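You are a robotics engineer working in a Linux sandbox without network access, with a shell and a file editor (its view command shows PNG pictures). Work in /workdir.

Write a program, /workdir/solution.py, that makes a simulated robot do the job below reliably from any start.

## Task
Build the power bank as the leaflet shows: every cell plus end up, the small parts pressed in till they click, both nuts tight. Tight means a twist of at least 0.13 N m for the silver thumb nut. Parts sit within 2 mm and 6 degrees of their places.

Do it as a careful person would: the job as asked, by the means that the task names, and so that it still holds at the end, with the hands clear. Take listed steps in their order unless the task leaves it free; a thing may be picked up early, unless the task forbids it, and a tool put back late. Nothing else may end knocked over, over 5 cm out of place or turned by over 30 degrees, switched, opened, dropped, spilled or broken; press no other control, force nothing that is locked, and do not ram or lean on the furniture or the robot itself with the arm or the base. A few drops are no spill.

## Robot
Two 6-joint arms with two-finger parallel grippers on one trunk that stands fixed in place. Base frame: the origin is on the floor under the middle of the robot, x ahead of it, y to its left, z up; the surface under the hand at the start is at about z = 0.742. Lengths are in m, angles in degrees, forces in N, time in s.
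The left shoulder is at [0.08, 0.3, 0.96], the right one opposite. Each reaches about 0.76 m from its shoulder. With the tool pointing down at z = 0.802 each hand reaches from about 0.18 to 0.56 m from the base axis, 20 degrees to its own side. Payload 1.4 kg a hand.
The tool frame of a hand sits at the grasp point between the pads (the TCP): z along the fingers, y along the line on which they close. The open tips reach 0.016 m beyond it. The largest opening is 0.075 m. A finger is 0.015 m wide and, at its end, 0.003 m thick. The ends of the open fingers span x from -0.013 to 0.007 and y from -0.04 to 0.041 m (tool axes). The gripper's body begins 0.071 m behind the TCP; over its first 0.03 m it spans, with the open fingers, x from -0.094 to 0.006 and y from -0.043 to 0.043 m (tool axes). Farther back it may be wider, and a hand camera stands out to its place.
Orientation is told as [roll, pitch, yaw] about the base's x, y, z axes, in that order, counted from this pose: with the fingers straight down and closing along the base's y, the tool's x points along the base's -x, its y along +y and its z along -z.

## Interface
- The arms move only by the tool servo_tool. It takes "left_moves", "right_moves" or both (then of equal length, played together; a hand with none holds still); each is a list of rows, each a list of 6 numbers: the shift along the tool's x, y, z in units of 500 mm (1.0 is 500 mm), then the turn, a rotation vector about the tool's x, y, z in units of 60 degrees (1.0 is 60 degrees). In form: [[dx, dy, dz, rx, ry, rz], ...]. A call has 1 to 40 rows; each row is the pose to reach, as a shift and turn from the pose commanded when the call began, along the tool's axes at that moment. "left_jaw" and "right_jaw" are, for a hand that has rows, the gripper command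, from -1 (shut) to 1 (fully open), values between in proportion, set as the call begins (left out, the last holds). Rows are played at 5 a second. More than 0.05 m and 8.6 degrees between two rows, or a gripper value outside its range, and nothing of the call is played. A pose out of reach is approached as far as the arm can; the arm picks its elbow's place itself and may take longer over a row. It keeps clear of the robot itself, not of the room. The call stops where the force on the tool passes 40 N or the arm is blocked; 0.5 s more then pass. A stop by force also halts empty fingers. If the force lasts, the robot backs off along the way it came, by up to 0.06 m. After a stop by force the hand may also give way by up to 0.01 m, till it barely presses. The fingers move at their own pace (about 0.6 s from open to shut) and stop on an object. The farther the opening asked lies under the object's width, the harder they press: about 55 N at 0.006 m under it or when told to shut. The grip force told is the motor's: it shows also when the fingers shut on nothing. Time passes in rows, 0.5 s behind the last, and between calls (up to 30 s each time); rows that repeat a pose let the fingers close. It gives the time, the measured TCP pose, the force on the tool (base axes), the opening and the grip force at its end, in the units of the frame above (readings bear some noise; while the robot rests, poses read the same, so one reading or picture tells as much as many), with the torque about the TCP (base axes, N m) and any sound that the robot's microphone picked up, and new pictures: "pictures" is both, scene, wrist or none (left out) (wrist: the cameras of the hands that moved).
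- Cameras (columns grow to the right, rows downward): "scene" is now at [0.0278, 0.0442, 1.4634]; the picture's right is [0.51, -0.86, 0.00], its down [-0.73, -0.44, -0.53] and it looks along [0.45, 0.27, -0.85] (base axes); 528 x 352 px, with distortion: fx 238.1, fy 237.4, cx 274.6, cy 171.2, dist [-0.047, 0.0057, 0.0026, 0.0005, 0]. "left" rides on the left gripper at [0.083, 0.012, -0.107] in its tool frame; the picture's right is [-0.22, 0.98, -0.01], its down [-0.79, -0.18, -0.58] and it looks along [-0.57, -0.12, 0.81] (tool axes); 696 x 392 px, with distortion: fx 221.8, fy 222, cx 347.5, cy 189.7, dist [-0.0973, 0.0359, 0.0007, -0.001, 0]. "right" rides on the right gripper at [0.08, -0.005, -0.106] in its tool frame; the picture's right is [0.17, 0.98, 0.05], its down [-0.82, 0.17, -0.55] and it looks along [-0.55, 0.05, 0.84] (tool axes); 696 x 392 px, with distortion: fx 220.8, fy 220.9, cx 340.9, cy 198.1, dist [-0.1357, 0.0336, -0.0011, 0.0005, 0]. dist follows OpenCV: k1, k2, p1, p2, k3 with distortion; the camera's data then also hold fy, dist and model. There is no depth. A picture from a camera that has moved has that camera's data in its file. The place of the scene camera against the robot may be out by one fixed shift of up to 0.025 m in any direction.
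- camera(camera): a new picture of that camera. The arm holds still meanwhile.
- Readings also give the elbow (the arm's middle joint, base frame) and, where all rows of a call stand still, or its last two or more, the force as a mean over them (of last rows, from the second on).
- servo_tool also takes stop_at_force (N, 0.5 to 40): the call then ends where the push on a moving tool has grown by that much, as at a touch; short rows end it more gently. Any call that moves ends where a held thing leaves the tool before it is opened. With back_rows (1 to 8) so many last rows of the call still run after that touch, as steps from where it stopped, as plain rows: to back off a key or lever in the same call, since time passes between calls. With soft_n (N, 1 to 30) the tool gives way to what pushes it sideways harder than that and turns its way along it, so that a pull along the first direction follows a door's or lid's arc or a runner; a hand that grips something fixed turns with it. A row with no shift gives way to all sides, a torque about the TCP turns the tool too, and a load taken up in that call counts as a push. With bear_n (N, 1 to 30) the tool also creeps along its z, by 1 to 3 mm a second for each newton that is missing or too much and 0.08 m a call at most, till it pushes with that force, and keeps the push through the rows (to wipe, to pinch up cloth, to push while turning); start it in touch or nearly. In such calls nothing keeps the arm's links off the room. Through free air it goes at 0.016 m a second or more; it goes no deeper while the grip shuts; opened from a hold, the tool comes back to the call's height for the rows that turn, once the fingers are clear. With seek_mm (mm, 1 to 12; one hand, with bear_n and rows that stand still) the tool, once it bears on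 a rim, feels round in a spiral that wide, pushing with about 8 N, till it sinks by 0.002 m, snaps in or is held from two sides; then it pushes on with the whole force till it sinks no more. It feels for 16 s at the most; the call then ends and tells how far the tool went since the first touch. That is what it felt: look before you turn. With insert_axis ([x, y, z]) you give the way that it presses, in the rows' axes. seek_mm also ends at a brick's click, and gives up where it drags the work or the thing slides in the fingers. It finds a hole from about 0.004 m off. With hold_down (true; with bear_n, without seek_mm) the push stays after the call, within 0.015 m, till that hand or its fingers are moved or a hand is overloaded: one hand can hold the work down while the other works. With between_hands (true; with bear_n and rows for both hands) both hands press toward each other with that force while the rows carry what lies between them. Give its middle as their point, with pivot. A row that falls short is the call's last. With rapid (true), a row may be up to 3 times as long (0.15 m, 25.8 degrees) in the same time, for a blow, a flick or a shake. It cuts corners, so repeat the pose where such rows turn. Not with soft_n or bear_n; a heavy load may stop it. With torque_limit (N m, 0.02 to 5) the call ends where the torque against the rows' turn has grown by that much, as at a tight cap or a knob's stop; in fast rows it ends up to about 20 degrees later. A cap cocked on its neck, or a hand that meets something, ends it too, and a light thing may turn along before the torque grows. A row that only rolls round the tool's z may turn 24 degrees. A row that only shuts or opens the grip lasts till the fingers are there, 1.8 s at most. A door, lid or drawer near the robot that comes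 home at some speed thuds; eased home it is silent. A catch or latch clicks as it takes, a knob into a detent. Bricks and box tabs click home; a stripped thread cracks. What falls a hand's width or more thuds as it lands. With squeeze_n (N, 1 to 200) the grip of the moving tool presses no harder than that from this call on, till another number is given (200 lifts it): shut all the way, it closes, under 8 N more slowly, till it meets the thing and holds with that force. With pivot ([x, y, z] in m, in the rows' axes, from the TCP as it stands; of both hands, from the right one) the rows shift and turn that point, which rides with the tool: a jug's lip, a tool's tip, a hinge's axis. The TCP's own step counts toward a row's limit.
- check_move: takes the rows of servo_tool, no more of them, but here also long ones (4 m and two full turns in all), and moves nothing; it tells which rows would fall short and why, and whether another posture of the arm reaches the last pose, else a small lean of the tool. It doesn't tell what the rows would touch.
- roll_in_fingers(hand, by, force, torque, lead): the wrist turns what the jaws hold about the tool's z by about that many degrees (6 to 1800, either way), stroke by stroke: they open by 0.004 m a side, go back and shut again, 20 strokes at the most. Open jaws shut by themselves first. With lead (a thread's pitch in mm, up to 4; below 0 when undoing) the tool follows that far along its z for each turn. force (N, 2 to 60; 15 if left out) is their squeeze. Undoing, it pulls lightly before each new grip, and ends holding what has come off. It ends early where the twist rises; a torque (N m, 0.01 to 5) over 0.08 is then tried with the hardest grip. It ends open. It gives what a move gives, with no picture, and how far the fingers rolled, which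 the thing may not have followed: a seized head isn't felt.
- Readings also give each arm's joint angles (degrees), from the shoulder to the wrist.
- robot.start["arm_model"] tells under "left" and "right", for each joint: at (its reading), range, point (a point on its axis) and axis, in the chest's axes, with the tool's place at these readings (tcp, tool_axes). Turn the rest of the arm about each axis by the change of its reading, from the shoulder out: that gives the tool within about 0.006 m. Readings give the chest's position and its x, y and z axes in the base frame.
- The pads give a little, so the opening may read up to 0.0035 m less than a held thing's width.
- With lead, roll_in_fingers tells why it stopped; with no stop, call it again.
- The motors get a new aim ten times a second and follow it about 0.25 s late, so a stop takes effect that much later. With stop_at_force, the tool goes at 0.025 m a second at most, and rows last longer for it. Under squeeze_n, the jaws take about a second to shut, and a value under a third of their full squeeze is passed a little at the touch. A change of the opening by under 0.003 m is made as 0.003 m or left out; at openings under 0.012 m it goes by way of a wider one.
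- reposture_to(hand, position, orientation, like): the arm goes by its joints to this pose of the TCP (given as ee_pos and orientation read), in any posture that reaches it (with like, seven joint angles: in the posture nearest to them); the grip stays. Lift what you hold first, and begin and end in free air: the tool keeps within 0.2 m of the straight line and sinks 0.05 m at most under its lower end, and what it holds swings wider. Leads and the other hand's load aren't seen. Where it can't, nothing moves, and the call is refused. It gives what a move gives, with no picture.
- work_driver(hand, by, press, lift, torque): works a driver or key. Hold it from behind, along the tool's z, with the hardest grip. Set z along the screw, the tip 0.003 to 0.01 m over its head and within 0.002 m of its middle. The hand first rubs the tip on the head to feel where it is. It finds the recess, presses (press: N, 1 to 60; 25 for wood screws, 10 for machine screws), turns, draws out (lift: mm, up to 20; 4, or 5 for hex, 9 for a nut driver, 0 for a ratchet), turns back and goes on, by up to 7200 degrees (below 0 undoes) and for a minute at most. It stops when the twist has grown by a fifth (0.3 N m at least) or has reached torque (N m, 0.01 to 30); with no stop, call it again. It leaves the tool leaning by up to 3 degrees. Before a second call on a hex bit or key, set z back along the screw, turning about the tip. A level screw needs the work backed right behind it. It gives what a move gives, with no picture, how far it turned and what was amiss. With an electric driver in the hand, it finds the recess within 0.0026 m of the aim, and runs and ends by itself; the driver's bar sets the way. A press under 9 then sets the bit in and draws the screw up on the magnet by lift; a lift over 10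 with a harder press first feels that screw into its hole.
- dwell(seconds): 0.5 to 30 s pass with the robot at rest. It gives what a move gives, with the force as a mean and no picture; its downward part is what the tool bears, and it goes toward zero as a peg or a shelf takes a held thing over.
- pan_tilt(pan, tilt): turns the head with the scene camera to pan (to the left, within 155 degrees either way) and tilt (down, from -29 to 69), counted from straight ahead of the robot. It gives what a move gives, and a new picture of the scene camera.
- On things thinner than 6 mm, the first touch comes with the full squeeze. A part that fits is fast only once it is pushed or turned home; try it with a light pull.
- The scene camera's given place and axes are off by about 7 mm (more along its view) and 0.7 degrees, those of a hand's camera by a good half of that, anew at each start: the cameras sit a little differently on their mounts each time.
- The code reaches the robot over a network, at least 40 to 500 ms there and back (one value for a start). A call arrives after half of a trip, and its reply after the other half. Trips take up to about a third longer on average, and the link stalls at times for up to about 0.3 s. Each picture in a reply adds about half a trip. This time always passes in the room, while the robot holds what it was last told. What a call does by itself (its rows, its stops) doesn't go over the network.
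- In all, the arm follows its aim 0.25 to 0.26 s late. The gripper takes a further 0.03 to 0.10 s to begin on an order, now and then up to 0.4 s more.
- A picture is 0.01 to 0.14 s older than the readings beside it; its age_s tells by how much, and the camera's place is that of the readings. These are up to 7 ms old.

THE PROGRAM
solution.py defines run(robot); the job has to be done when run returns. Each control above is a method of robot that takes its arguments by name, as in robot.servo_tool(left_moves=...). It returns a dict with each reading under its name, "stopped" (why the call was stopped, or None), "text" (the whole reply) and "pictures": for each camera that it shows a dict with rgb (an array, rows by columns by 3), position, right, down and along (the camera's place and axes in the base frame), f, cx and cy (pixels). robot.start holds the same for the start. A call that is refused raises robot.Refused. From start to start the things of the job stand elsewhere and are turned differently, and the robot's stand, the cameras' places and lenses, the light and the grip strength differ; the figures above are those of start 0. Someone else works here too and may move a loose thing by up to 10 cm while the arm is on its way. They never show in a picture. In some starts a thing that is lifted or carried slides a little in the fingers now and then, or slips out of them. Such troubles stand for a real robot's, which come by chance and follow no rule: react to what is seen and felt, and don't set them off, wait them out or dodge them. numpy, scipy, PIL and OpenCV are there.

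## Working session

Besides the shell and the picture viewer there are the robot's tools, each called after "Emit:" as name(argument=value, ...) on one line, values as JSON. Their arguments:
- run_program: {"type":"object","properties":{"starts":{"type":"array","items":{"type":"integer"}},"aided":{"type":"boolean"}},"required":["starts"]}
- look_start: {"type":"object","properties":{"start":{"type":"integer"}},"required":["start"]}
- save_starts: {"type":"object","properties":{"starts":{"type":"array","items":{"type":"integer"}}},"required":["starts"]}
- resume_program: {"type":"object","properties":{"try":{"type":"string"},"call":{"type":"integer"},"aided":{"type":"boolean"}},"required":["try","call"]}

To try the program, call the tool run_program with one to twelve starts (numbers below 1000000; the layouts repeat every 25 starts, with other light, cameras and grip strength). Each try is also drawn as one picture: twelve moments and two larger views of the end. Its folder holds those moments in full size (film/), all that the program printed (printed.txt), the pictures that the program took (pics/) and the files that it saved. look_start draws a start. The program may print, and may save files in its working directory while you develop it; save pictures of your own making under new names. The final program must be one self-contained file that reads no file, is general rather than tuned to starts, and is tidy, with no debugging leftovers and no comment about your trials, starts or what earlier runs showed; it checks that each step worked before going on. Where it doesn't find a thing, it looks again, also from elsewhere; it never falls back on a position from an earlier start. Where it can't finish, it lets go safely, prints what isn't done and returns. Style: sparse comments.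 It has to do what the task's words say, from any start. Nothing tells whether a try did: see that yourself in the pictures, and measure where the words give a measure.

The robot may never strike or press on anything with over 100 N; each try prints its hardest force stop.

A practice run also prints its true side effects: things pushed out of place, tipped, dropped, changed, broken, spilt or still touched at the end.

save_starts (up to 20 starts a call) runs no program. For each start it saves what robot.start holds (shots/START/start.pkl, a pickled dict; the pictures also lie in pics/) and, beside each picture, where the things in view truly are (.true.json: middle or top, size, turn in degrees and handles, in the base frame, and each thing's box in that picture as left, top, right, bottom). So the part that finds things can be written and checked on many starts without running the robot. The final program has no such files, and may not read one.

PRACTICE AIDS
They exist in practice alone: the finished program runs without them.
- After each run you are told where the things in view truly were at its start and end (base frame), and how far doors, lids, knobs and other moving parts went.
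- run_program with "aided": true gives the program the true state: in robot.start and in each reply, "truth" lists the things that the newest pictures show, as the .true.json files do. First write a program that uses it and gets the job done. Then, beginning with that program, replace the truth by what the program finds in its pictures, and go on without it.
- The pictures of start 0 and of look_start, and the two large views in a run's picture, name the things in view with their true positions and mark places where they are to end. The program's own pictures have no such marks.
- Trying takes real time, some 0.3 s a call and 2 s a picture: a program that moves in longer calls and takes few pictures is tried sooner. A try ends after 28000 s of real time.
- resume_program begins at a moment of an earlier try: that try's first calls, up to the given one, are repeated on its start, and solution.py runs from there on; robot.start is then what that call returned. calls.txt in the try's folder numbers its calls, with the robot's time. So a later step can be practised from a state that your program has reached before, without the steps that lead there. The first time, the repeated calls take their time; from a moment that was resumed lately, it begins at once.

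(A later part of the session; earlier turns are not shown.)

```bash
cd /workdir && ls && wc -l src/*.py dev/*.py && cat src/00_geom.py src/02_calib.py
```

```text
dev
mont.py
pics
runs
shots
solution.py
src
start0
tab.py
v
  162 src/00_geom.py
   34 src/02_calib.py
  212 src/05_shape.py
  146 src/10_view.py
  214 src/20_map.py
  159 src/25_fit.py
  166 src/30_scene.py
   96 src/40_arm.py
   14 dev/an1.py
   11 dev/an2.py
   29 dev/an3.py
   17 dev/an4.py
   28 dev/an5.py
    7 dev/an6.py
   18 dev/an7.py
   31 dev/data.py
  101 dev/env.py
   80 dev/lib0.py
   15 dev/rec.py
   66 dev/sfm.py
   62 dev/sfm2.py
   27 dev/survey_old.py
    8 dev/t1.py
   15 dev/t2.py
    5 dev/t3.py
 1723 total
"""Builds the power bank with two arms, guided by the hand cameras."""
import functools
import itertools

import cv2
import numpy as np
import scipy.sparse as sparse
from scipy import linalg
from scipy.spatial.transform import Rotation

cv2.setNumThreads(1)

MM = 0.001
DEG = np.pi / 180
UP = np.array([0.0, 0.0, 1.0])
TABLE_GUESS = 0.742
RANDOM = np.random.default_rng(0)


class Trouble(Exception):
    """A step did not work out."""


# ---------------------------------------------------------------- geometry

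def rot(axis, angle):
    angle = np.asarray(angle, float)
    i, j = (axis + 1) % 3, (axis + 2) % 3
    R = np.zeros(angle.shape + (3, 3))
    R[..., axis, axis] = 1
    R[..., i, i] = R[..., j, j] = np.cos(angle)
    R[..., j, i] = np.sin(angle)
    R[..., i, j] = -np.sin(angle)
    return R


def pose(R=np.eye(3), p=(0, 0, 0)):
    R, p = np.asarray(R), np.asarray(p)
    T = np.zeros(np.broadcast_shapes(R.shape[:-2], p.shape[:-1]) + (4, 4))
    T[..., :3, :3], T[..., :3, 3], T[..., 3, 3] = R, p, 1
    return T


def shift(x=0.0, y=0.0, z=0.0):
    return pose(p=(x, y, z))


def spin(axis, angle):
    return pose(rot(axis, angle))


def inv(T):
    R = np.swapaxes(T[..., :3, :3], -1, -2)
    return pose(R, -(R @ T[..., :3, 3:])[..., 0])


def apply(T, points):
    points = np.asarray(points, float)
    if T.ndim == 2:
        return points @ T[:3, :3].T + T[:3, 3]
    return points @ np.swapaxes(T[..., :3, :3], -1, -2) + T[..., None, :3, 3]


def nudge(d):
    return pose(cv2.Rodrigues(np.asarray(d[3:6], float))[0], d[:3])


def offset(A, B):
    """Shift and rotation vector that lead from pose A to pose B, in A's axes."""
    D = inv(A) @ B
    return np.r_[D[:3, 3], Rotation.from_matrix(D[:3, :3]).as_rotvec()]


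def about(point, R):
    return pose(R, point - R @ point)


def skew(v):
    S = np.zeros(v.shape[:-1] + (3, 3))
    S[..., 2, 1], S[..., 0, 2], S[..., 1, 0] = v[..., 0], v[..., 1], v[..., 2]
    return S - np.swapaxes(S, -1, -2)


def norm(v):
    return np.sqrt((np.asarray(v) ** 2).sum(-1))


def unit(v):
    return v / (norm(v)[..., None] + 1e-12)


def wrap(angle, period=2 * np.pi):
    return (angle + period / 2) % period - period / 2


def heading(T):
    return np.arctan2(T[1, 0], T[0, 0])


def tool_axes(yaw, tilt, roll=0.0):
    """Fingers down, leaned by tilt away from the camera towards the direction yaw."""
    return rot(2, yaw) @ rot(0, roll) @ rot(1, np.pi - np.asarray(tilt))


# ---------------------------------------------------------------- arm kinematics

UPPER, FORE, CRANK = 0.264, np.hypot(0.245, 0.06), np.arctan2(0.06, 0.245)
SHOULDER, WRIST = 0.02, 0.074
HAND = np.array([0.044, 0.0, 0.1663])


def chain(base, q):
    """Tool pose, and a point and the axis of every joint."""
    Z = rot(2, q[0])
    slopes = q[1], q[1] + q[2] - CRANK, q[1] + q[2] + q[3]
    points = [base, base + SHOULDER * Z[:, 0]]
    for length, slope in zip((UPPER, FORE, WRIST), slopes):
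        points.append(points[-1] + length * (np.sin(slope) * Z[:, 0] + np.cos(slope) * UP))
    W = Z @ rot(1, slopes[2]) @ rot(0, q[4])
    R = W @ rot(2, q[5])
    axes = [UP, Z[:, 1], Z[:, 1], Z[:, 1], W[:, 0], W[:, 2]]
    return pose(R, points[-1] + R @ HAND), np.array(points + points[-1:]), np.array(axes)


def forward(base, q):
    return chain(base, q)[0]


def jacobian(base, q, point=None):
    T, points, axes = chain(base, q)
    return np.c_[np.cross(axes, (T[:3, 3] if point is None else point) - points), axes].T


def inverse(base, T):
    """Joint angles for tool poses; out of reach, the elbow is straight."""
    R = T[..., :3, :3]
    W = T[..., :3, 3] - R @ HAND - base
    q1 = np.arctan2(W[..., 1], W[..., 0])
    M = rot(2, -q1) @ R
    q5 = -np.arcsin(np.clip(M[..., 1, 2], -1, 1))
    q6 = np.arctan2(M[..., 1, 0], M[..., 1, 1])
    slope = np.arctan2(M[..., 0, 2], M[..., 2, 2]) % (2 * np.pi)
    r = np.hypot(W[..., 0], W[..., 1]) - SHOULDER - WRIST * np.sin(slope)
    z = W[..., 2] - WRIST * np.cos(slope)
    c = (r * r + z * z - UPPER ** 2 - FORE ** 2) / (2 * UPPER * FORE)
    bend = np.arccos(np.clip(c, -1, 1))
    q2 = np.arctan2(r, z) - np.arctan2(FORE * np.sin(bend), UPPER + FORE * np.cos(bend))
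    return np.stack([q1, q2, bend + CRANK, slope - q2 - bend - CRANK, q5, q6], -1)


def joint_room(q):
    low, high = DEG * np.array([[-100, -60, 22, -88, -88, -118], [100, 118, 154, 88, 88, 118]])
    return (np.minimum(q - low, high - q) * [1, 1, 0.5, 1, 1, 1]).min(-1)


def gravity_torque(base, q):
    T, P, axes = chain(base, q)
    centres = np.array([(P[1] + P[2]) / 2, (P[2] + P[3]) / 2, P[4], P[4] + 0.03 * axes[5],
                        apply(T, [-0.035, 0, -0.09])])
    weights = -9.81 * np.array([1.47, 0.98, 0.47, 0.4, 0.7]) * (np.arange(1, 6) >= np.arange(6)[:, None])
    levers = weights @ centres - weights.sum(1)[:, None] * P
    return (np.cross(levers, UP) * axes).sum(1)


class Calibration:
    """Where a hand and its camera truly are for given joint readings."""

    PLAY = DEG * np.array([0.12, 0.05, 0.05, 0.08, 0.1, 0.1])
    FLOOR = np.diag(np.repeat([0.3 * MM, 0.04 * DEG], 3) ** 2)

    def __init__(self, base, mount):
        self.base, self.given_mount = base, mount
        # Per joint: offset, sag per newton metre, backlash. Then the camera's place on its bracket.
        self.prior = DEG * np.r_[np.zeros(6), 0, 0.05, 0.05, 0.2, 0.3, 0.3, np.zeros(3), 0.1, 0.08, 0.05, np.zeros(6)]
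        self.spread = np.r_[DEG * np.r_[np.full(6, 3.0), np.repeat([0.03, 0.2], 3), np.repeat([0.01, 0.1], 3)],
                            np.repeat([3.5 * MM, 0.25 * DEG], 3)]
        self.values, self.cov = self.prior.copy(), np.diag(self.spread ** 2)
        self.last_lesson, self.white, self.stand = np.zeros(6), np.full(3, 150.0), np.eye(4)

    @property
    def mount(self):
        return self.given_mount @ nudge(self.values[18:])

    def causes(self, q):
        load = gravity_torque(self.base, q + self.values[:6])
        return np.c_[np.eye(6), np.diag(load), np.diag(np.tanh(load / [1, 1, 1, 0.05, 0.05, 0.02]))]

    def error(self, q):
        return self.causes(q) @ self.values[:18]

    def camera(self, q):
        """The camera's pose, its derivative by the values, and its scatter."""
        true = q + self.error(q)
        T = forward(self.base, true) @ self.mount
        J = np.kron(np.eye(2), T[:3, :3].T) @ jacobian(self.base, true, T[:3, 3])
        return self.stand @ T, np.c_[J @ self.causes(q), np.eye(6)], (J * self.PLAY ** 2) @ J.T + self.FLOOR
```

```bash
cd /workdir && cat src/05_shape.py
```

```text
# ---------------------------------------------------------------- shapes

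def corners(low, high):
    return np.array(list(itertools.product(*zip(low, high))))


def compass(count):
    angles = np.arange(count) * 2 * np.pi / count
    return np.c_[np.cos(angles), np.sin(angles), 0 * angles]


FACES = np.r_[compass(16), [UP, -UP]]


class Shape:
    """Edges, coloured spots and solid blocks of a part, given in millimetres about its underside."""

    def __init__(self, name):
        self.name, self.scale = name, MM
        self.edges, self.spots, self.blocks = np.zeros((0, 8)), {}, np.zeros((0, 7))
        self.tags = []  # dev

    def rim(self, z, w, h=None, r=0.0, at=(0, 0), weight=1.0):
        """A level rectangle with rounded corners, or a circle where only w is given."""
        h, r = (w, w / 2) if h is None else (h, r)
        step = np.clip((w + h) / 30, 1.5, 3.5)
        for k in range(4):
            a, b = np.roll([w / 2 - r, h / 2 - r], k)
            side, bend = ((np.arange(n) + 0.5) / max(n, 1) for n in (int(2 * b / step), round(r * np.pi / 2 / step)))
            angle, y = np.r_[0 * side, bend * np.pi / 2], np.r_[(2 * side - 1) * (b - 0.5), 0 * bend + b]
            out = np.c_[np.cos(angle), np.sin(angle), 0 * y] @ rot(2, k * np.pi / 2).T
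            points = np.c_[0 * y + a, y, 0 * y] @ rot(2, k * np.pi / 2).T + r * out + (*at, z)
            self.edges = np.r_[self.edges, np.c_[points, np.cross(UP, out), 0 * y, 0 * y + weight]]
        self.tags += [("rim", z, w, h, *at)] * (len(self.edges) - len(self.tags))  # dev
        return self

    def line(self, a, b, radius=0.0, weight=1.0):
        """A straight edge, or both outlines of a rod."""
        a, b = np.array(a, float), np.array(b, float)
        count = int(np.clip(norm(b - a) / 1.5, 2, 16))
        points = a + (b - a) * ((np.arange(count) + 0.5) / count)[:, None]
        for side in {radius, -radius}:
            self.edges = np.r_[self.edges, np.c_[points, np.tile([*unit(b - a), side, weight], (count, 1))]]
        self.tags += [("line", *a.tolist(), *b.tolist(), radius)] * (len(self.edges) - len(self.tags))  # dev
        return self

    def solid(self, low, high, w, h=None, at=(0, 0)):
        block = [*at, (low + high) / 2, w / 2, (h or w) / 2, (high - low) / 2, 0 if h else w / 2]
        self.blocks = np.r_[self.blocks, [block]]
        return self

    def block(self, low, high, w, h=None, at=(0, 0), weights=(1.0, 0.5, 0.5)):
        """A box or a cylinder; the weights tell how plain its top, sides and bottom are to see."""
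        top, sides, bottom = weights
        self.solid(low, high, w, h, at).rim(high, w, h, at=at, weight=top).rim(low, w, h, at=at, weight=bottom)
        for x, y in at + (corners((-w, -h), (w, h)) / 2 if h else np.zeros((1, 2))):
            self.line((x, y, low), (x, y, high), 0 if h else w / 2, sides)
        return self

    def paint(self, colour, xs, ys, zs):
        self.spots[colour] = np.r_[self.spots.get(colour, np.zeros((0, 3))), list(itertools.product(xs, ys, zs))]
        return self

    @property
    def round(self):
        return bool(self.blocks[:, 6].all())

    def bounds(self):
        centres, halves = self.blocks[:, :3] * self.scale, self.blocks[:, 3:6] * self.scale
        return (centres - halves).min(0), (centres + halves).max(0)

    def planes(self, T):
        blocks = self.blocks * self.scale
        round_by = blocks[:, 6:] * (1 - abs(FACES).sum(1))
        normals = FACES @ T[:3, :3].T
        depth = apply(T, blocks[:, :3]) @ normals.T + blocks[:, 3:6] @ abs(FACES).T + round_by
        return np.concatenate([np.broadcast_to(normals, depth.shape + (3,)), depth[..., None]], -1)

    def spots_seen(self, T, eye):
        """The spots of each colour, without those on faces that are turned away."""
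        planes, seen = self.planes(T) - [0, 0, 0, 0.3 * MM], {}
        for colour, points in self.spots.items():
            world = apply(T, points * self.scale)
            seen[colour] = points[(self.distance(T, world) < -0.6 * MM) | ~hidden(eye, world, planes)] * self.scale
        return {colour: points for colour, points in seen.items() if len(points)}

    def distance(self, T, points):
        blocks = self.blocks * self.scale
        d = abs(apply(inv(T), points)[..., None, :] - blocks[:, :3]) - blocks[:, 3:6]
        x, y = d[..., 0] + blocks[:, 6], d[..., 1] + blocks[:, 6]
        flat = np.hypot(np.maximum(x, 0), np.maximum(y, 0)) + np.minimum(np.maximum(x, y), 0) - blocks[:, 6]
        outside = np.hypot(np.maximum(flat, 0), np.maximum(d[..., 2], 0))
        return (outside + np.minimum(np.maximum(flat, d[..., 2]), 0)).min(-1)


STUDS = (-49.0, 0.0), (49.0, 0.0)
POCKETS = [(x, y) for y in (10.5, -10.5) for x in (-31.5, -10.5, 10.5, 31.5)]
BUTTON_AT, LAMP_AT, PORT_AT = (-26.0, 0.0), (-2.0, 0.0), (24.0, 0.0)
PARTS = {"pink cell": 4, "green cell": 4, "sleeve": 1, "contact plate": 1, "top plate": 1, "charge board": 1,
         "lamp chip": 1, "port block": 1, "button": 1, "nut": 2, "dome": 1}


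def make_shapes():
    shapes = {name: Shape(name) for name in ("holder", "rack", *PARTS)}
    holder = shapes["holder"].block(19, 22, 111, 48.6, weights=(1, 0, 0)).block(0, 19, 115.6, 54, weights=(0.3, 0, 0.7))
    holder.block(-6.7, -1, 164.6, 92, weights=(0.7, 0, 0.7))
    holder.line((-20, -27.5, 9.6), (20, -27.5, 9.6)).line((-20, -27.4, 15.8), (20, -27.4, 15.8))
    holder.paint("yellow", (-15, -5, 5, 15), [-27.5], [13]).paint("black", range(-42, 43, 21), (-19, 0, 19), [22])
    holder.paint("wood", (-74, 74), (-38, -12, 12, 38), [-1]).paint("wood", (-25, 0, 25), [-38], [-1])
    for at in POCKETS:
        holder.rim(22, 18.2, 18.2, 6.2, at)
    for at in STUDS:
        holder.block(22, 101, 4.2, at=at, weights=(0.5, 1, 0))
        holder.solid(0, 7, 23, 10, (1.11 * at[0], -33)).solid(0, 7, 9, 40, (1.3 * at[0], -10))
    rack = shapes["rack"].block(0, 17, 196, 98, weights=(1, 0, 1))
    rack.paint("wood", (-92, -50, 0, 50, 92), (-43, 0, 43), [17])
    for at in itertools.product((-75, -25, 25, 75), (-25, 25)):
        rack.rim(17, 20, 20, 7, at)
    for colour in ("pink", "green"):
        cell = shapes[colour + " cell"].block(0, 64, 18, weights=(0, 1, 1)).rim(65, 7.5).rim(64.8, 15.3)
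        cell.paint(colour, [0], [0], range(8, 55, 6)).paint("white", (-4, 4), (-4, 4), [65])
    plate = shapes["contact plate"].block(0, 4, 106, 44.3, weights=(1, 0, 0.5)).line((42.1, -21, 4), (42.1, 21, 4))
    plate.paint("yellow", (-42, -20, 0, 20, 36), (-18, 0, 18), [3]).paint("red", [48], (-17, -12, -7, 7, 12, 17), [4])
    for side, at in zip((-1, 1), STUDS):
        plate.rim(4, 4.7, at=at).rim(4, 79.5, 8.4, at=(0, 10.5 * side))
    board = shapes["charge board"].block(0, 3.6, 70, 36, weights=(0.7, 0, 0.5))
    board.rim(4.2, 18, 18, at=LAMP_AT).rim(4.2, 16.2, 30.2, at=PORT_AT)
    board.paint("black", (-6, 2), (-4, 4), [4]).paint("black", (21, 27), (-10, 0, 10), [4])
    board.paint("blue", (-32, -17), (-10, 0, 10), [2.5]).paint("blue", (-12, -2, 8), (-15, 15), [2.5])
    chip = shapes["lamp chip"].block(0, 5, 18, 18, weights=(1, 0.2, 0.4)).rim(5.6, 13.7)
    chip.paint("yellow", (-3, 0, 3), (-3, 0, 3), [5.5])
    port = shapes["port block"].block(0, 14.8, 16, 29.8)
    port.paint("white", (-5, 0, 5), (-12.5, 0, 12.5), [15]).paint("dim", (-3.5, 0, 3.5), (-7, 7), [15])
    for y in (-7.1, 7.1):
        port.rim(15.2, 12.6, 5.6, at=(0, y))
    sleeve = shapes["sleeve"].rim(70, 116, 54).rim(70, 112, 49.6, weight=0.5).rim(0, 116, 54)
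    for x, y in corners((-57.6, -26.6), (57.6, 26.6)):
        sleeve.line((x, y, 0), (x, y, 70))
    for side in (-1, 1):
        sleeve.solid(0, 70, 114, 2, (0, 26 * side)).solid(0, 70, 2, 52, (57 * side, 0))
    sleeve.paint("teal", (-50, -17, 17, 50), (-26, 26), (10, 35, 60))
    top = shapes["top plate"].block(0, 6, 116.1, 54.1, weights=(1, 0, 1))
    top.rim(6, 7.5, at=BUTTON_AT).rim(6, 20.3, at=LAMP_AT).rim(6, 19.2, 33.4, at=PORT_AT)
    top.paint("black", (-52, -38, -24, 40, 52), (-21, -10, 10, 21), [4])
    for at in STUDS:
        top.rim(6, 4.8, at=at)
    nut = shapes["nut"].block(3, 12.5, 19.8, weights=(1, 0.3, 0.3)).block(0, 3, 12, weights=(0, 0.2, 0.3))
    nut.rim(13, 4.7, weight=2).rim(0, 4.7, weight=2)
    nut.paint("white", (-4.5, 4.5), (-4.5, 4.5), (3, 12.5)).paint("dim", [0], [0], (0, 13))
    button = shapes["button"].block(6.5, 13, 12.4, weights=(1, 1, 0.5)).block(0, 6.5, 7.2, weights=(0, 1, 1))
    button.paint("red", (-3, 0, 3), (-3, 0, 3), [10])
    dome = shapes["dome"].solid(9, 12.5, 25.6).solid(12.5, 16, 12).rim(12.5, 25.8).block(0, 9, 19, weights=(0, 0.5, 0.5))
    dome.paint("white", (-6, 0, 6), (-6, 0, 6), [11.5])
    return shapes


class Thing:
    def __init__(self, shape, T):
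        self.shape, self.T, self.cov, self.rating = shape, T, None, 1.0

    def __repr__(self):
        return self.shape.name

    @property
    def middle(self):
        return apply(self.T, np.mean(self.shape.bounds(), 0))

    @property
    def radius(self):
        return norm(np.subtract(*self.shape.bounds())) / 2

    def doubt(self, flat, height, tilt, turn):
        """Sets how far the pose may be off, in millimetres and degrees about the vertical."""
        R = np.kron(np.eye(2), self.T[:3, :3])
        self.cov = R.T @ np.diag(np.r_[MM * np.array([flat, flat, height]), DEG * np.array([tilt, tilt, turn])] ** 2) @ R
        return self


# Sections through a finger along the tool's z: z, back x, front x, thickness.
FINGER = MM * np.array([[16, -5, 6.5, 2.5], [0, -20, 6.5, 4.5], [-21, -40, 6.5, 10], [-31, -50, 6.5, 13],
                        [-44, -70, 6.5, 17], [-52, -92, 6.5, 19], [-72, -92, 6.5, 20]])
PALM = MM * np.array([[[-96, -45, -105], [8, 45, -70]], [[-75, -45, -72], [-10, 45, -60]],
                      [[-80, -36, -200], [-8, 36, -105]]])


def hand_hulls(gap):
    """The palm and the fingers as six-sided solids, each given by its corners."""
    hulls = [corners(*box)[[0, 2, 4, 6, 1, 3, 5, 7]] for box in PALM]
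    for side in (-1, 1):
        rings = [corners((back, side * gap / 2, z), (front, side * (gap / 2 + thick), z))[::2]
                 for z, back, front, thick in FINGER]
        hulls += [np.r_[a, b] for a, b in zip(rings, rings[1:])]
    return np.array(hulls)


def hull_planes(hulls):
    a, b, c = hulls[:, [[0, 4, 0, 2, 0, 1], [1, 5, 1, 3, 2, 3], [2, 6, 4, 6, 4, 5]]].swapaxes(0, 1)
    normals = unit(np.cross(b - a, c - a))
    normals *= np.sign(((a - hulls.mean(1, keepdims=True)) * normals).sum(-1, keepdims=True))
    return np.tile(np.concatenate([normals, (normals * a).sum(-1, keepdims=True)], -1), (1, 3, 1))


def hidden(eye, points, planes):
    """Which points lie behind one of the convex solids."""
    if not len(planes):
        return np.zeros(len(points), bool)
    inside = planes[..., 3] - np.einsum("nk,spk->nsp", points, planes[..., :3], optimize=True)
    slope = inside - (planes[..., 3] - planes[..., :3] @ eye)
    cut = inside / np.where(slope == 0, 1e-12, slope)
    return (np.where(slope < 0, cut, 0).max(-1) < np.minimum(np.where(slope < 0, 1, cut).min(-1), 1)).any(-1)
```

```bash
cd /workdir && cat src/10_view.py src/20_map.py
```

```text
# ---------------------------------------------------------------- pictures

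class Lens:
    def __init__(self, picture):
        self.f = np.array([picture["f"], picture.get("fy", picture["f"])])
        self.centre = np.array([picture["cx"], picture["cy"]])
        self.dist = [float(k) for k in picture.get("dist", np.zeros(5))]
        self.size = np.array(picture["rgb"].shape[1::-1])
        self.radii = np.linspace(1e-6, 4, 2000)
        self.bent = np.maximum.accumulate(self.radii * self.radial(self.radii ** 2))

    def radial(self, rr):
        k1, k2, _, _, k3 = self.dist
        return 1 + rr * (k1 + rr * (k2 + rr * k3))

    def project(self, points):
        depth = np.maximum(points[..., 2], 1e-4)
        x, y = points[..., 0] / depth, points[..., 1] / depth
        rr = np.minimum(x * x + y * y, 9)
        gain, (p1, p2) = self.radial(rr), self.dist[2:4]
        gain = gain + np.clip(2 * (p1 * y + p2 * x), -0.1, 0.1)
        uv = np.stack([x * gain + p2 * rr, y * gain + p1 * rr], -1) * self.f + self.centre
        return np.clip(uv, -9000, 9000)

    def rays(self, uv):
        aim = (uv - self.centre) / self.f
        for _ in range(4):
            r = norm(aim)[..., None] + 1e-9
            rays = np.concatenate([aim * np.interp(r, self.bent, self.radii) / r, np.ones_like(r)], -1)
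            aim = aim + (uv - self.project(rays)) / self.f
        return rays


def camera_pose(picture):
    R = np.array([picture["right"], picture["down"], picture["along"]], float).T
    return pose(Rotation.from_matrix(R).as_matrix(), picture["position"])


def sample(image, uv, mode=cv2.INTER_LINEAR):
    flat = np.asarray(uv, np.float32).reshape(-1, 2)
    grid = np.zeros((len(flat) // 1024 + 1, 1024, 2), np.float32)
    grid.reshape(-1, 2)[:len(flat)] = flat
    values = cv2.remap(image, grid, None, mode, borderMode=cv2.BORDER_REPLICATE)
    return values.reshape((-1,) + image.shape[2:])[:len(flat)].reshape(uv.shape[:-1] + image.shape[2:])


# Ranges of hue, saturation and lightness, with the table as the measure of grey.
COLOURS = {"pink": (-25, 28, 0.22, 0.85, 0.3, 2), "green": (145, 197, 0.2, 0.8, 0.25, 2),
           "teal": (195, 235, 0.3, 2, 0.05, 0.7), "mat": (200, 250, 0.3, 2, 0.5, 2), "blue": (205, 265, 0.3, 2, 0.15, 1),
           "yellow": (68, 100, 0.5, 4, 0.5, 3), "red": (10, 50, 0.62, 4, 0.25, 3), "wood": (40, 78, 0.25, 0.9, 0.35, 1.4),
           "black": (-90, 270, 0, 0.35, 0, 0.6), "dim": (-90, 270, 0, 0.35, 0, 1), "white": (-90, 270, 0, 0.25, 0.75, 9)}


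class View:
    def __init__(self, picture, calibration=None, q=None, gap=0.0):
        self.rgb = np.ascontiguousarray(picture["rgb"], np.uint8)
        self.lens, self.calibration, self.q, self.gap = Lens(picture), calibration, q, gap
        self.T = calibration.camera(q)[0] if calibration else camera_pose(picture)
        self.hands = np.zeros((0, len(FACES), 4))
        self.mask_hand(9)

    @property
    def eye(self):
        return self.T[:3, 3]

    @property
    def tool(self):
        return self.T @ inv(self.calibration.mount)

    def mask_hand(self, margin=0):
        """Keeps for each pixel its distance from the own hand and from the picture's border."""
        free = np.zeros(self.rgb.shape[:2], np.uint8)
        free[1:-1, 1:-1] = 1
        for hull in hand_hulls(self.gap) if self.calibration else []:
            dense = (hull[:, None, None] + hull[:, None] + hull).reshape(-1, 3) / 3
            outline = cv2.convexHull(self.project(apply(self.tool, dense)).round().astype(np.int32))
            cv2.fillConvexPoly(free, outline, 0)
            cv2.polylines(free, [outline], True, 0, 2 * margin + 1)
        self.free = np.minimum(cv2.distanceTransform(free, cv2.DIST_L2, 3), 255).astype(np.uint8)

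    def project(self, points):
        return self.lens.project((points - self.eye) @ self.T[:3, :3])

    def rays(self, uv):
        return self.lens.rays(np.asarray(uv, float)) @ self.T[:3, :3].T

    def on_level(self, uv, z):
        rays = self.rays(uv)
        return self.eye + rays * ((z - self.eye[2]) / np.minimum(rays[..., 2], -1e-3))[..., None]

    def room(self, uv):
        return sample(self.free, uv, cv2.INTER_NEAREST)

    def grey(self, blur=0.6):
        return cv2.GaussianBlur(cv2.cvtColor(self.rgb, cv2.COLOR_RGB2GRAY).astype(np.float32), (0, 0), blur)

    def slopes(self, points, steps):
        """How far the pixels of the points move for each of the given small steps."""
        points = points[..., None, :]
        return self.project(points + steps / 2) - self.project(points - steps / 2)

    @property
    @functools.lru_cache(12)
    def tone(self):
        return cv2.GaussianBlur(self.rgb / self.calibration.white.astype("f"), (0, 0), 0.5)

    def colours(self):
        red, green, blue = np.log(self.tone + 0.06).transpose(2, 0, 1)
        saturation, hue = cv2.cartToPolar(red - green, (red + green) / 2 - blue, angleInDegrees=True)
        values = np.dstack([(hue + 90) % 360 - 90, saturation, self.tone.max(2)])
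        masks = {name: cv2.inRange(values, np.float32(span[::2]), np.float32(span[1::2])) > 0
                 for name, span in COLOURS.items()}
        masks["white"] &= cv2.morphologyEx(green, cv2.MORPH_TOPHAT, np.ones((45, 45))) > 0.12
        masks["dim"] &= cv2.morphologyEx(green, cv2.MORPH_BLACKHAT, np.ones((15, 15))) > 0.25
        return sum(mask.astype(np.uint16) << k for k, mask in enumerate(masks.values()))

    def shows(self, colour, uv):
        return sample(self.colours, uv, cv2.INTER_NEAREST) >> list(COLOURS).index(colour) & 1

    def edge_field(self, blur):
        """Nearness to edges, as vectors of twice their angle."""
        return self.blurred_edges(2 ** int(np.clip(np.round(np.log2(blur + 0.1)), 0, 3)))

    @functools.lru_cache(20)
    def blurred_edges(self, blur):
        if blur > 1:
            return cv2.GaussianBlur(self.blurred_edges(1), (0, 0), (blur ** 2 - 1) ** 0.5) * blur ** 0.85
        dx, dy = (cv2.Scharr(self.tone, cv2.CV_32F, a, 1 - a, scale=1 / 32) for a in (1, 0))
        field = np.dstack([cv2.transform(a, np.ones((1, 3))) for a in (dx * dx - dy * dy, 2 * dx * dy)])
        power, angle = cv2.cartToPolar(field[..., 0], field[..., 1])
        contrast = np.sqrt(power) / (cv2.transform(self.tone, np.ones((1, 3)) / 3) + 0.25)
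        ridge = cv2.Canny(*(a.astype(np.int16) for a in cv2.polarToCart(5000 * np.sqrt(power), angle / 2)), 1, 1, L2gradient=True)
        field *= ((ridge > 0) * (self.free > 1) * np.clip((contrast - 0.03) / 0.08, 0, 1) / (power + 1e-9))[..., None]
        return cv2.GaussianBlur(field, (0, 0), 1) * 2.5


def balance_white(views, level):
    grid = np.array(list(itertools.product(np.arange(0.3, 0.65, 0.01), np.arange(-0.4, 0.55, 0.01), [level])))
    for calibration in {view.calibration for view in views}:
        pixels = [(view, view.project(grid)) for view in views if view.calibration is calibration]
        colours = np.concatenate([sample(view.rgb, uv[view.room(uv) > 0]) for view, uv in pixels]) + 1.0
        grey = norm(unit(colours) - np.median(unit(colours), axis=0)) < 0.04
        calibration.white = np.median(colours[grey], axis=0)


# ---------------------------------------------------------------- landmarks

PATCH = np.array([(u, v) for v in range(-5, 6) for u in range(-5, 6) if u * u + v * v <= 29], np.float32)


def standardise(values):
    values = values - values.mean(-1, keepdims=True)
    return values / (np.sqrt(np.einsum("...k,...k", values, values))[..., None] + 1e-3)


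def reprojection(T, points, rays):
    """Angular errors of sightings, and their derivatives by the camera's twist."""
    local = ((points - T[..., :3, 3])[:, None] @ T[..., :3, :3])[:, 0]
    local[:, 2] = np.maximum(local[:, 2], 0.02)
    flat = local[:, :2] / local[:, 2:]
    J = np.concatenate([np.tile(np.eye(2), (len(flat), 1, 1)), -flat[..., None]], 2) / local[:, 2:, None]
    return flat - rays[:, :2], np.concatenate([-J, J @ skew(local)], 2)


def block_rows(blocks, columns, count):
    return sparse.bsr_matrix((blocks, columns, np.arange(len(blocks) + 1)),
                             shape=(len(blocks) * blocks.shape[1], count * blocks.shape[2]))


def adjust(views, points, sightings, tolerances):
    """Bundle adjustment of the views, the points and the calibration of both arms."""
    seen_in, seen, rays = sightings
    calibrations = list(dict.fromkeys(view.calibration for view in views))
    count, f = 6 * len(views), np.array([view.lens.f[0] for view in views])[seen_in]
    slots = {c: count + 24 * k + np.arange(24) for k, c in enumerate(calibrations)}
    for tolerance in tolerances:
        T = np.array([view.T for view in views])[seen_in]
        error, J = reprojection(T, points[seen], rays)
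        pixels = norm(error) * f
        weight = (f / max(0.4, tolerance) / np.hypot(1, pixels / tolerance))[:, None]
        by_point = -J[..., :3] @ np.swapaxes(T[:, :3, :3], 1, 2) * weight[..., None]
        A, B = block_rows(J * weight[..., None], seen_in, len(views)), block_rows(by_point, seen, len(points))
        firmness = np.tile(1e3 * np.eye(3), (len(points), 1, 1))
        np.add.at(firmness, seen, np.swapaxes(by_point, 1, 2) @ by_point)
        scatter = np.linalg.inv(firmness)
        V, W, r = block_rows(scatter, np.arange(len(points)), len(points)), A.T @ B, (error * weight).ravel()
        H = np.pad((A.T @ A - W @ V @ W.T).toarray(), (0, 24 * len(slots)))
        g = np.pad(A.T @ r - W @ (V @ (B.T @ r)), (0, 24 * len(slots)))
        for k, view in enumerate(views):
            expected, G, cov = view.calibration.camera(view.q)
            at, D = np.r_[6 * k + np.arange(6), slots[view.calibration]], np.c_[np.eye(6), -G]
            H[np.ix_(at, at)] += D.T @ np.linalg.solve(cov, D)
            g[at] += D.T @ np.linalg.solve(cov, offset(expected, view.T))
        for c, at in slots.items():
            H[at, at] += c.spread ** -2
            g[at] += (c.values - c.prior) / c.spread ** 2
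        cov = np.linalg.inv(H)
        step = -cov @ g
        points = points - (V @ (B.T @ r + W.T @ step[:count])).reshape(-1, 3)
        for view, twist in zip(views, step[:count].reshape(-1, 6)):
            view.T = view.T @ nudge(twist)
        for c, at in slots.items():
            c.values, c.cov = c.values + step[at], cov[np.ix_(at, at)]
    return points, scatter, pixels


def table_features(view, level):
    """SIFT features of the view as it would look from straight above."""
    height, pitch = view.eye[2] - level, 1.4 * MM
    span = np.arange(-1.9 * height, 1.9 * height, pitch)
    grid = np.stack(np.broadcast_arrays(span, span[:, None], -height), -1) + view.eye
    uv = view.project(grid)
    usable = ((view.room(uv) > 4) & (norm(grid - view.eye) < 2.15 * height)).astype(np.uint8)
    x, y, w, h = cv2.boundingRect(usable)
    crop = np.s_[y:y + h, x:x + w]
    flat = sample(cv2.cvtColor(view.rgb, cv2.COLOR_RGB2GRAY), uv[crop], cv2.INTER_CUBIC)
    flat = cv2.convertScaleAbs(flat, alpha=140 / max(np.median(flat[usable[crop] > 0]), 20))
    finder = cv2.SIFT_create(600, contrastThreshold=0.02, enable_precise_upscale=True)
    keys, codes = finder.detectAndCompute(flat, usable[crop])
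    if len(keys) < 10:
        return None
    points = grid[y, x] + pitch * np.array([(*key.pt, 0) for key in keys])
    return points, unit(codes), np.array([key.angle for key in keys]) * DEG, view.lens.rays(view.project(points))


def rough_alignment(views):
    """Calibrates the arms from features on the table, and returns the table's height."""
    features = [table_features(view, TABLE_GUESS) for view in views]
    seen_in, rays, points = [], [], []
    for (i, a), (j, b) in itertools.combinations([item for item in enumerate(features) if item[1]], 2):
        cost = 2 - 2 * a[1] @ b[1].T
        cost[(norm(a[0][:, None] - b[0]) > 0.14) | (abs(wrap(a[2][:, None] - b[2])) > 30 * DEG)] = 2
        best, ranked = cost.argmin(1), np.partition(cost, 1, axis=1)
        mine = np.flatnonzero((cost.argmin(0)[best] == np.arange(len(best)))
                              & (ranked[:, 0] < np.minimum(0.55 * ranked[:, 1], 0.15)))
        if len(mine) < 8:
            continue
        agree = cv2.estimateAffine2D(a[0][mine, :2] / MM, b[0][best[mine], :2] / MM, ransacReprojThreshold=8)[1]
        for k in mine[agree.ravel() > 0] if agree.sum() >= 8 else []:
            seen_in += [i, j]
            rays += [a[3][k], b[3][best[k]]]
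            points.append((a[0][k] + b[0][best[k]]) / 2)
    if len(points) < 100:
        raise Trouble("the hand cameras see too little of the table")
    sightings = np.array(seen_in), np.arange(len(rays)) // 2, np.array(rays)
    points, _, pixels = adjust(views, np.array(points), sightings, (30, 15, 8, 4, 2, 1, 1, 0.5, 0.5, 0.5))
    heights = points[pixels[::2] < 0.7, 2]
    return np.percentile(heights[abs(heights - TABLE_GUESS) < 0.035], 25)


class Landmarks:
    """Small flat patches of the room, by which each new picture is placed."""

    FIELDS = "points", "axes", "patches", "origins", "scatter"

    def __init__(self):
        self.points, self.axes, self.patches = np.zeros((0, 3)), np.zeros((0, 2, 3)), np.zeros((0, 3, len(PATCH)), "f")
        self.origins, self.scatter = np.zeros((0, 3)), np.zeros((0, 3, 3))

    def keep(self, chosen):
        for name in self.FIELDS:
            setattr(self, name, getattr(self, name)[chosen])

    def extend(self, view, others, normal, depths):
        """Adds the corners of the view that other views show on one of the planes normal . x = depth."""
        grey, free = view.grey(), (view.free > 7).astype(np.uint8)
        for u, v in view.project(self.points[self.comparable(view, 1.5, 35 * DEG)[0]]).astype(int):
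            cv2.circle(free, (int(u), int(v)), 6, 0, -1)
        strength = cv2.cornerMinEigenVal(grey / np.median(grey), 5) * free
        v, u = np.nonzero((strength == cv2.dilate(strength, np.ones((7, 7)))) & (strength > 3e-4))
        uv = np.c_[u, v][np.argsort(-strength[v, u])[:250]].astype(np.float32)
        rays = view.rays(uv[:, None] + [[0, 0], [1, 0], [0, 1]])
        steep = unit(rays[:, 0]) @ normal < -0.3
        uv, rays = uv[steep], rays[steep]
        spots = view.eye + (rays / (rays @ normal)[..., None])[:, None] * (depths - view.eye @ normal)[:, None, None]
        points, axes = spots[:, :, 0], spots[:, :, 1:] - spots[:, :, :1]
        around = uv[:, None] + PATCH
        patch, votes = standardise(sample(grey, around)), np.zeros(points.shape[:2])
        for other in others:
            at = other.project(points)
            k = (other.room(at) > 6) & (norm(unit(points - view.eye) - unit(points - other.eye)) > 0.08)
            grid = at[k][:, None].astype("f") + PATCH @ other.slopes(points[k], axes[k]).astype("f")
            likeness = np.einsum("nk,nk->n", standardise(sample(other.grey(), grid)), patch[np.nonzero(k)[0]])
            votes[k] += np.maximum(likeness - 0.75, 0)
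        best = np.arange(len(uv)), votes.argmax(1)
        points, axes = points[best], axes[best]
        good = (votes[best] > 0.33) & (norm(points - view.eye) < 0.65)
        gradients = [standardise(sample(grey, around + d)) - standardise(sample(grey, around - d)) for d in np.eye(2) / 2]
        new = (points, axes, np.stack([patch] + gradients, 1), np.tile(view.eye, (len(uv), 1)),
               np.tile(np.eye(3) * MM ** 2, (len(uv), 1, 1)))
        for name, values in zip(self.FIELDS, new):
            setattr(self, name, np.concatenate([getattr(self, name), values[good]]))

    def comparable(self, view, zoom, angle):
        uv, warp = view.project(self.points), view.slopes(self.points, self.axes)
        stretch = np.linalg.svd(warp, compute_uv=False)
        turn = norm(unit(self.origins - self.points) - unit(view.eye - self.points))
        k = np.flatnonzero((view.room(uv) > 2 + 5 * stretch[:, 0]) & (stretch[:, 0] < zoom) & (stretch[:, 1] > 0.5)
                           & (turn < angle))
        return k, uv[k], warp[k], stretch[k].mean(1)

    def match(self, view, reach=0):
        """The landmarks that the view shows, with their pixels and the uncertainty of these."""
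        k, start, warp, zoom = self.comparable(view, 3.5, 65 * DEG)
        blurs = view.grey(), view.grey(1.3), view.grey(2.2)
        stack, level = np.concatenate(blurs), np.digitize(zoom, (1.4, 2.2))[:, None] * [0, len(view.rgb)]
        grid, (patch, gradients) = PATCH @ warp.astype("f"), np.split(self.patches[k], [1], axis=1)

        def seen(at):
            return standardise(sample(stack, (at + level).astype("f")[:, None] + grid))

        shifts = 2.0 * np.array(list(itertools.product(range(-reach, reach + 1), repeat=2)))
        uv = start + shifts[np.argmax([(seen(start + d) * patch[:, 0]).sum(1) for d in shifts], axis=0)]
        softness = np.linalg.inv(gradients @ np.swapaxes(gradients, 1, 2) + 1e-4 * np.eye(2))
        for _ in range(7):
            step = (patch - seen(uv)[:, None]) @ np.swapaxes(gradients, 1, 2) @ softness
            uv = uv + (np.clip(step, -1, 1) @ warp)[:, 0]
        likeness = (seen(uv) * patch[:, 0]).sum(1)
        good = (likeness > 0.92) & (norm(uv - start) < 3 + 2 * reach)
        cov = np.swapaxes(warp, 1, 2) @ softness @ warp * (0.1 * (1.01 - likeness))[:, None, None] + 0.02 * np.eye(2)
        return k[good], uv[good], cov[good]

    def refine(self, views):
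        found = [self.match(view) for view in views]
        seen_in = np.concatenate([np.full(len(k), i) for i, (k, _, _) in enumerate(found)])
        seen = np.concatenate([k for k, _, _ in found])
        rays = np.concatenate([view.lens.rays(uv) for view, (_, uv, _) in zip(views, found)])
        self.points, self.scatter, pixels = adjust(views, self.points, (seen_in, seen, rays), (1, 0.5, 0.3, 0.3))
        close, total = (np.bincount(seen, w, len(self.points)) for w in (pixels < 0.5, None))
        self.keep((close >= 3) & (close >= 0.7 * total))
        trace("refine", len(self.points), len(seen), np.percentile(pixels, [50, 90]), np.bincount(seen_in).min())

    def place(self, view):
        """Sets the view's pose, and lets its arm's calibration learn from it."""
        c = view.calibration
        expected, G, play = c.camera(view.q)
        prior = np.linalg.inv(play + G @ c.cov @ G.T)
        view.T = expected
        for reach, tolerances in ((2, (12, 6, 3, 2)), (0, (2, 1.5, 1.5))):
            k, uv, cov = self.match(view, reach)
            points = self.points[k]
            J = np.swapaxes(view.slopes(points, MM * view.T[:3, :3].T), 1, 2) / MM
            by_point = J @ view.T[:3, :3].T
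            whiten = np.linalg.inv(np.linalg.cholesky(cov + by_point @ self.scatter[k] @ np.swapaxes(by_point, 1, 2)))
            J = whiten @ np.concatenate([-J, J @ skew(apply(inv(view.T), points))], 2)
            for tolerance in tolerances:
                error = (whiten @ (view.project(points) - uv)[..., None])[..., 0]
                weight = 1 / (1 + (norm(error) / tolerance) ** 2)
                A = (J * weight[:, None, None]).reshape(-1, 6)
                pull = A.T @ (error * weight[:, None]).ravel() + prior @ offset(expected, view.T)
                view.cov = np.linalg.inv(A.T @ A + prior)
                view.T = view.T @ nudge(-view.cov @ pull)
        view.support = weight.sum()
        if norm(view.q - c.last_lesson) > 8 * DEG:
            gain = c.cov @ G.T @ prior
            c.values = c.values + gain @ offset(expected, view.T)
            c.cov, c.last_lesson = c.cov - gain @ (G @ c.cov - view.cov @ gain.T), view.q
```

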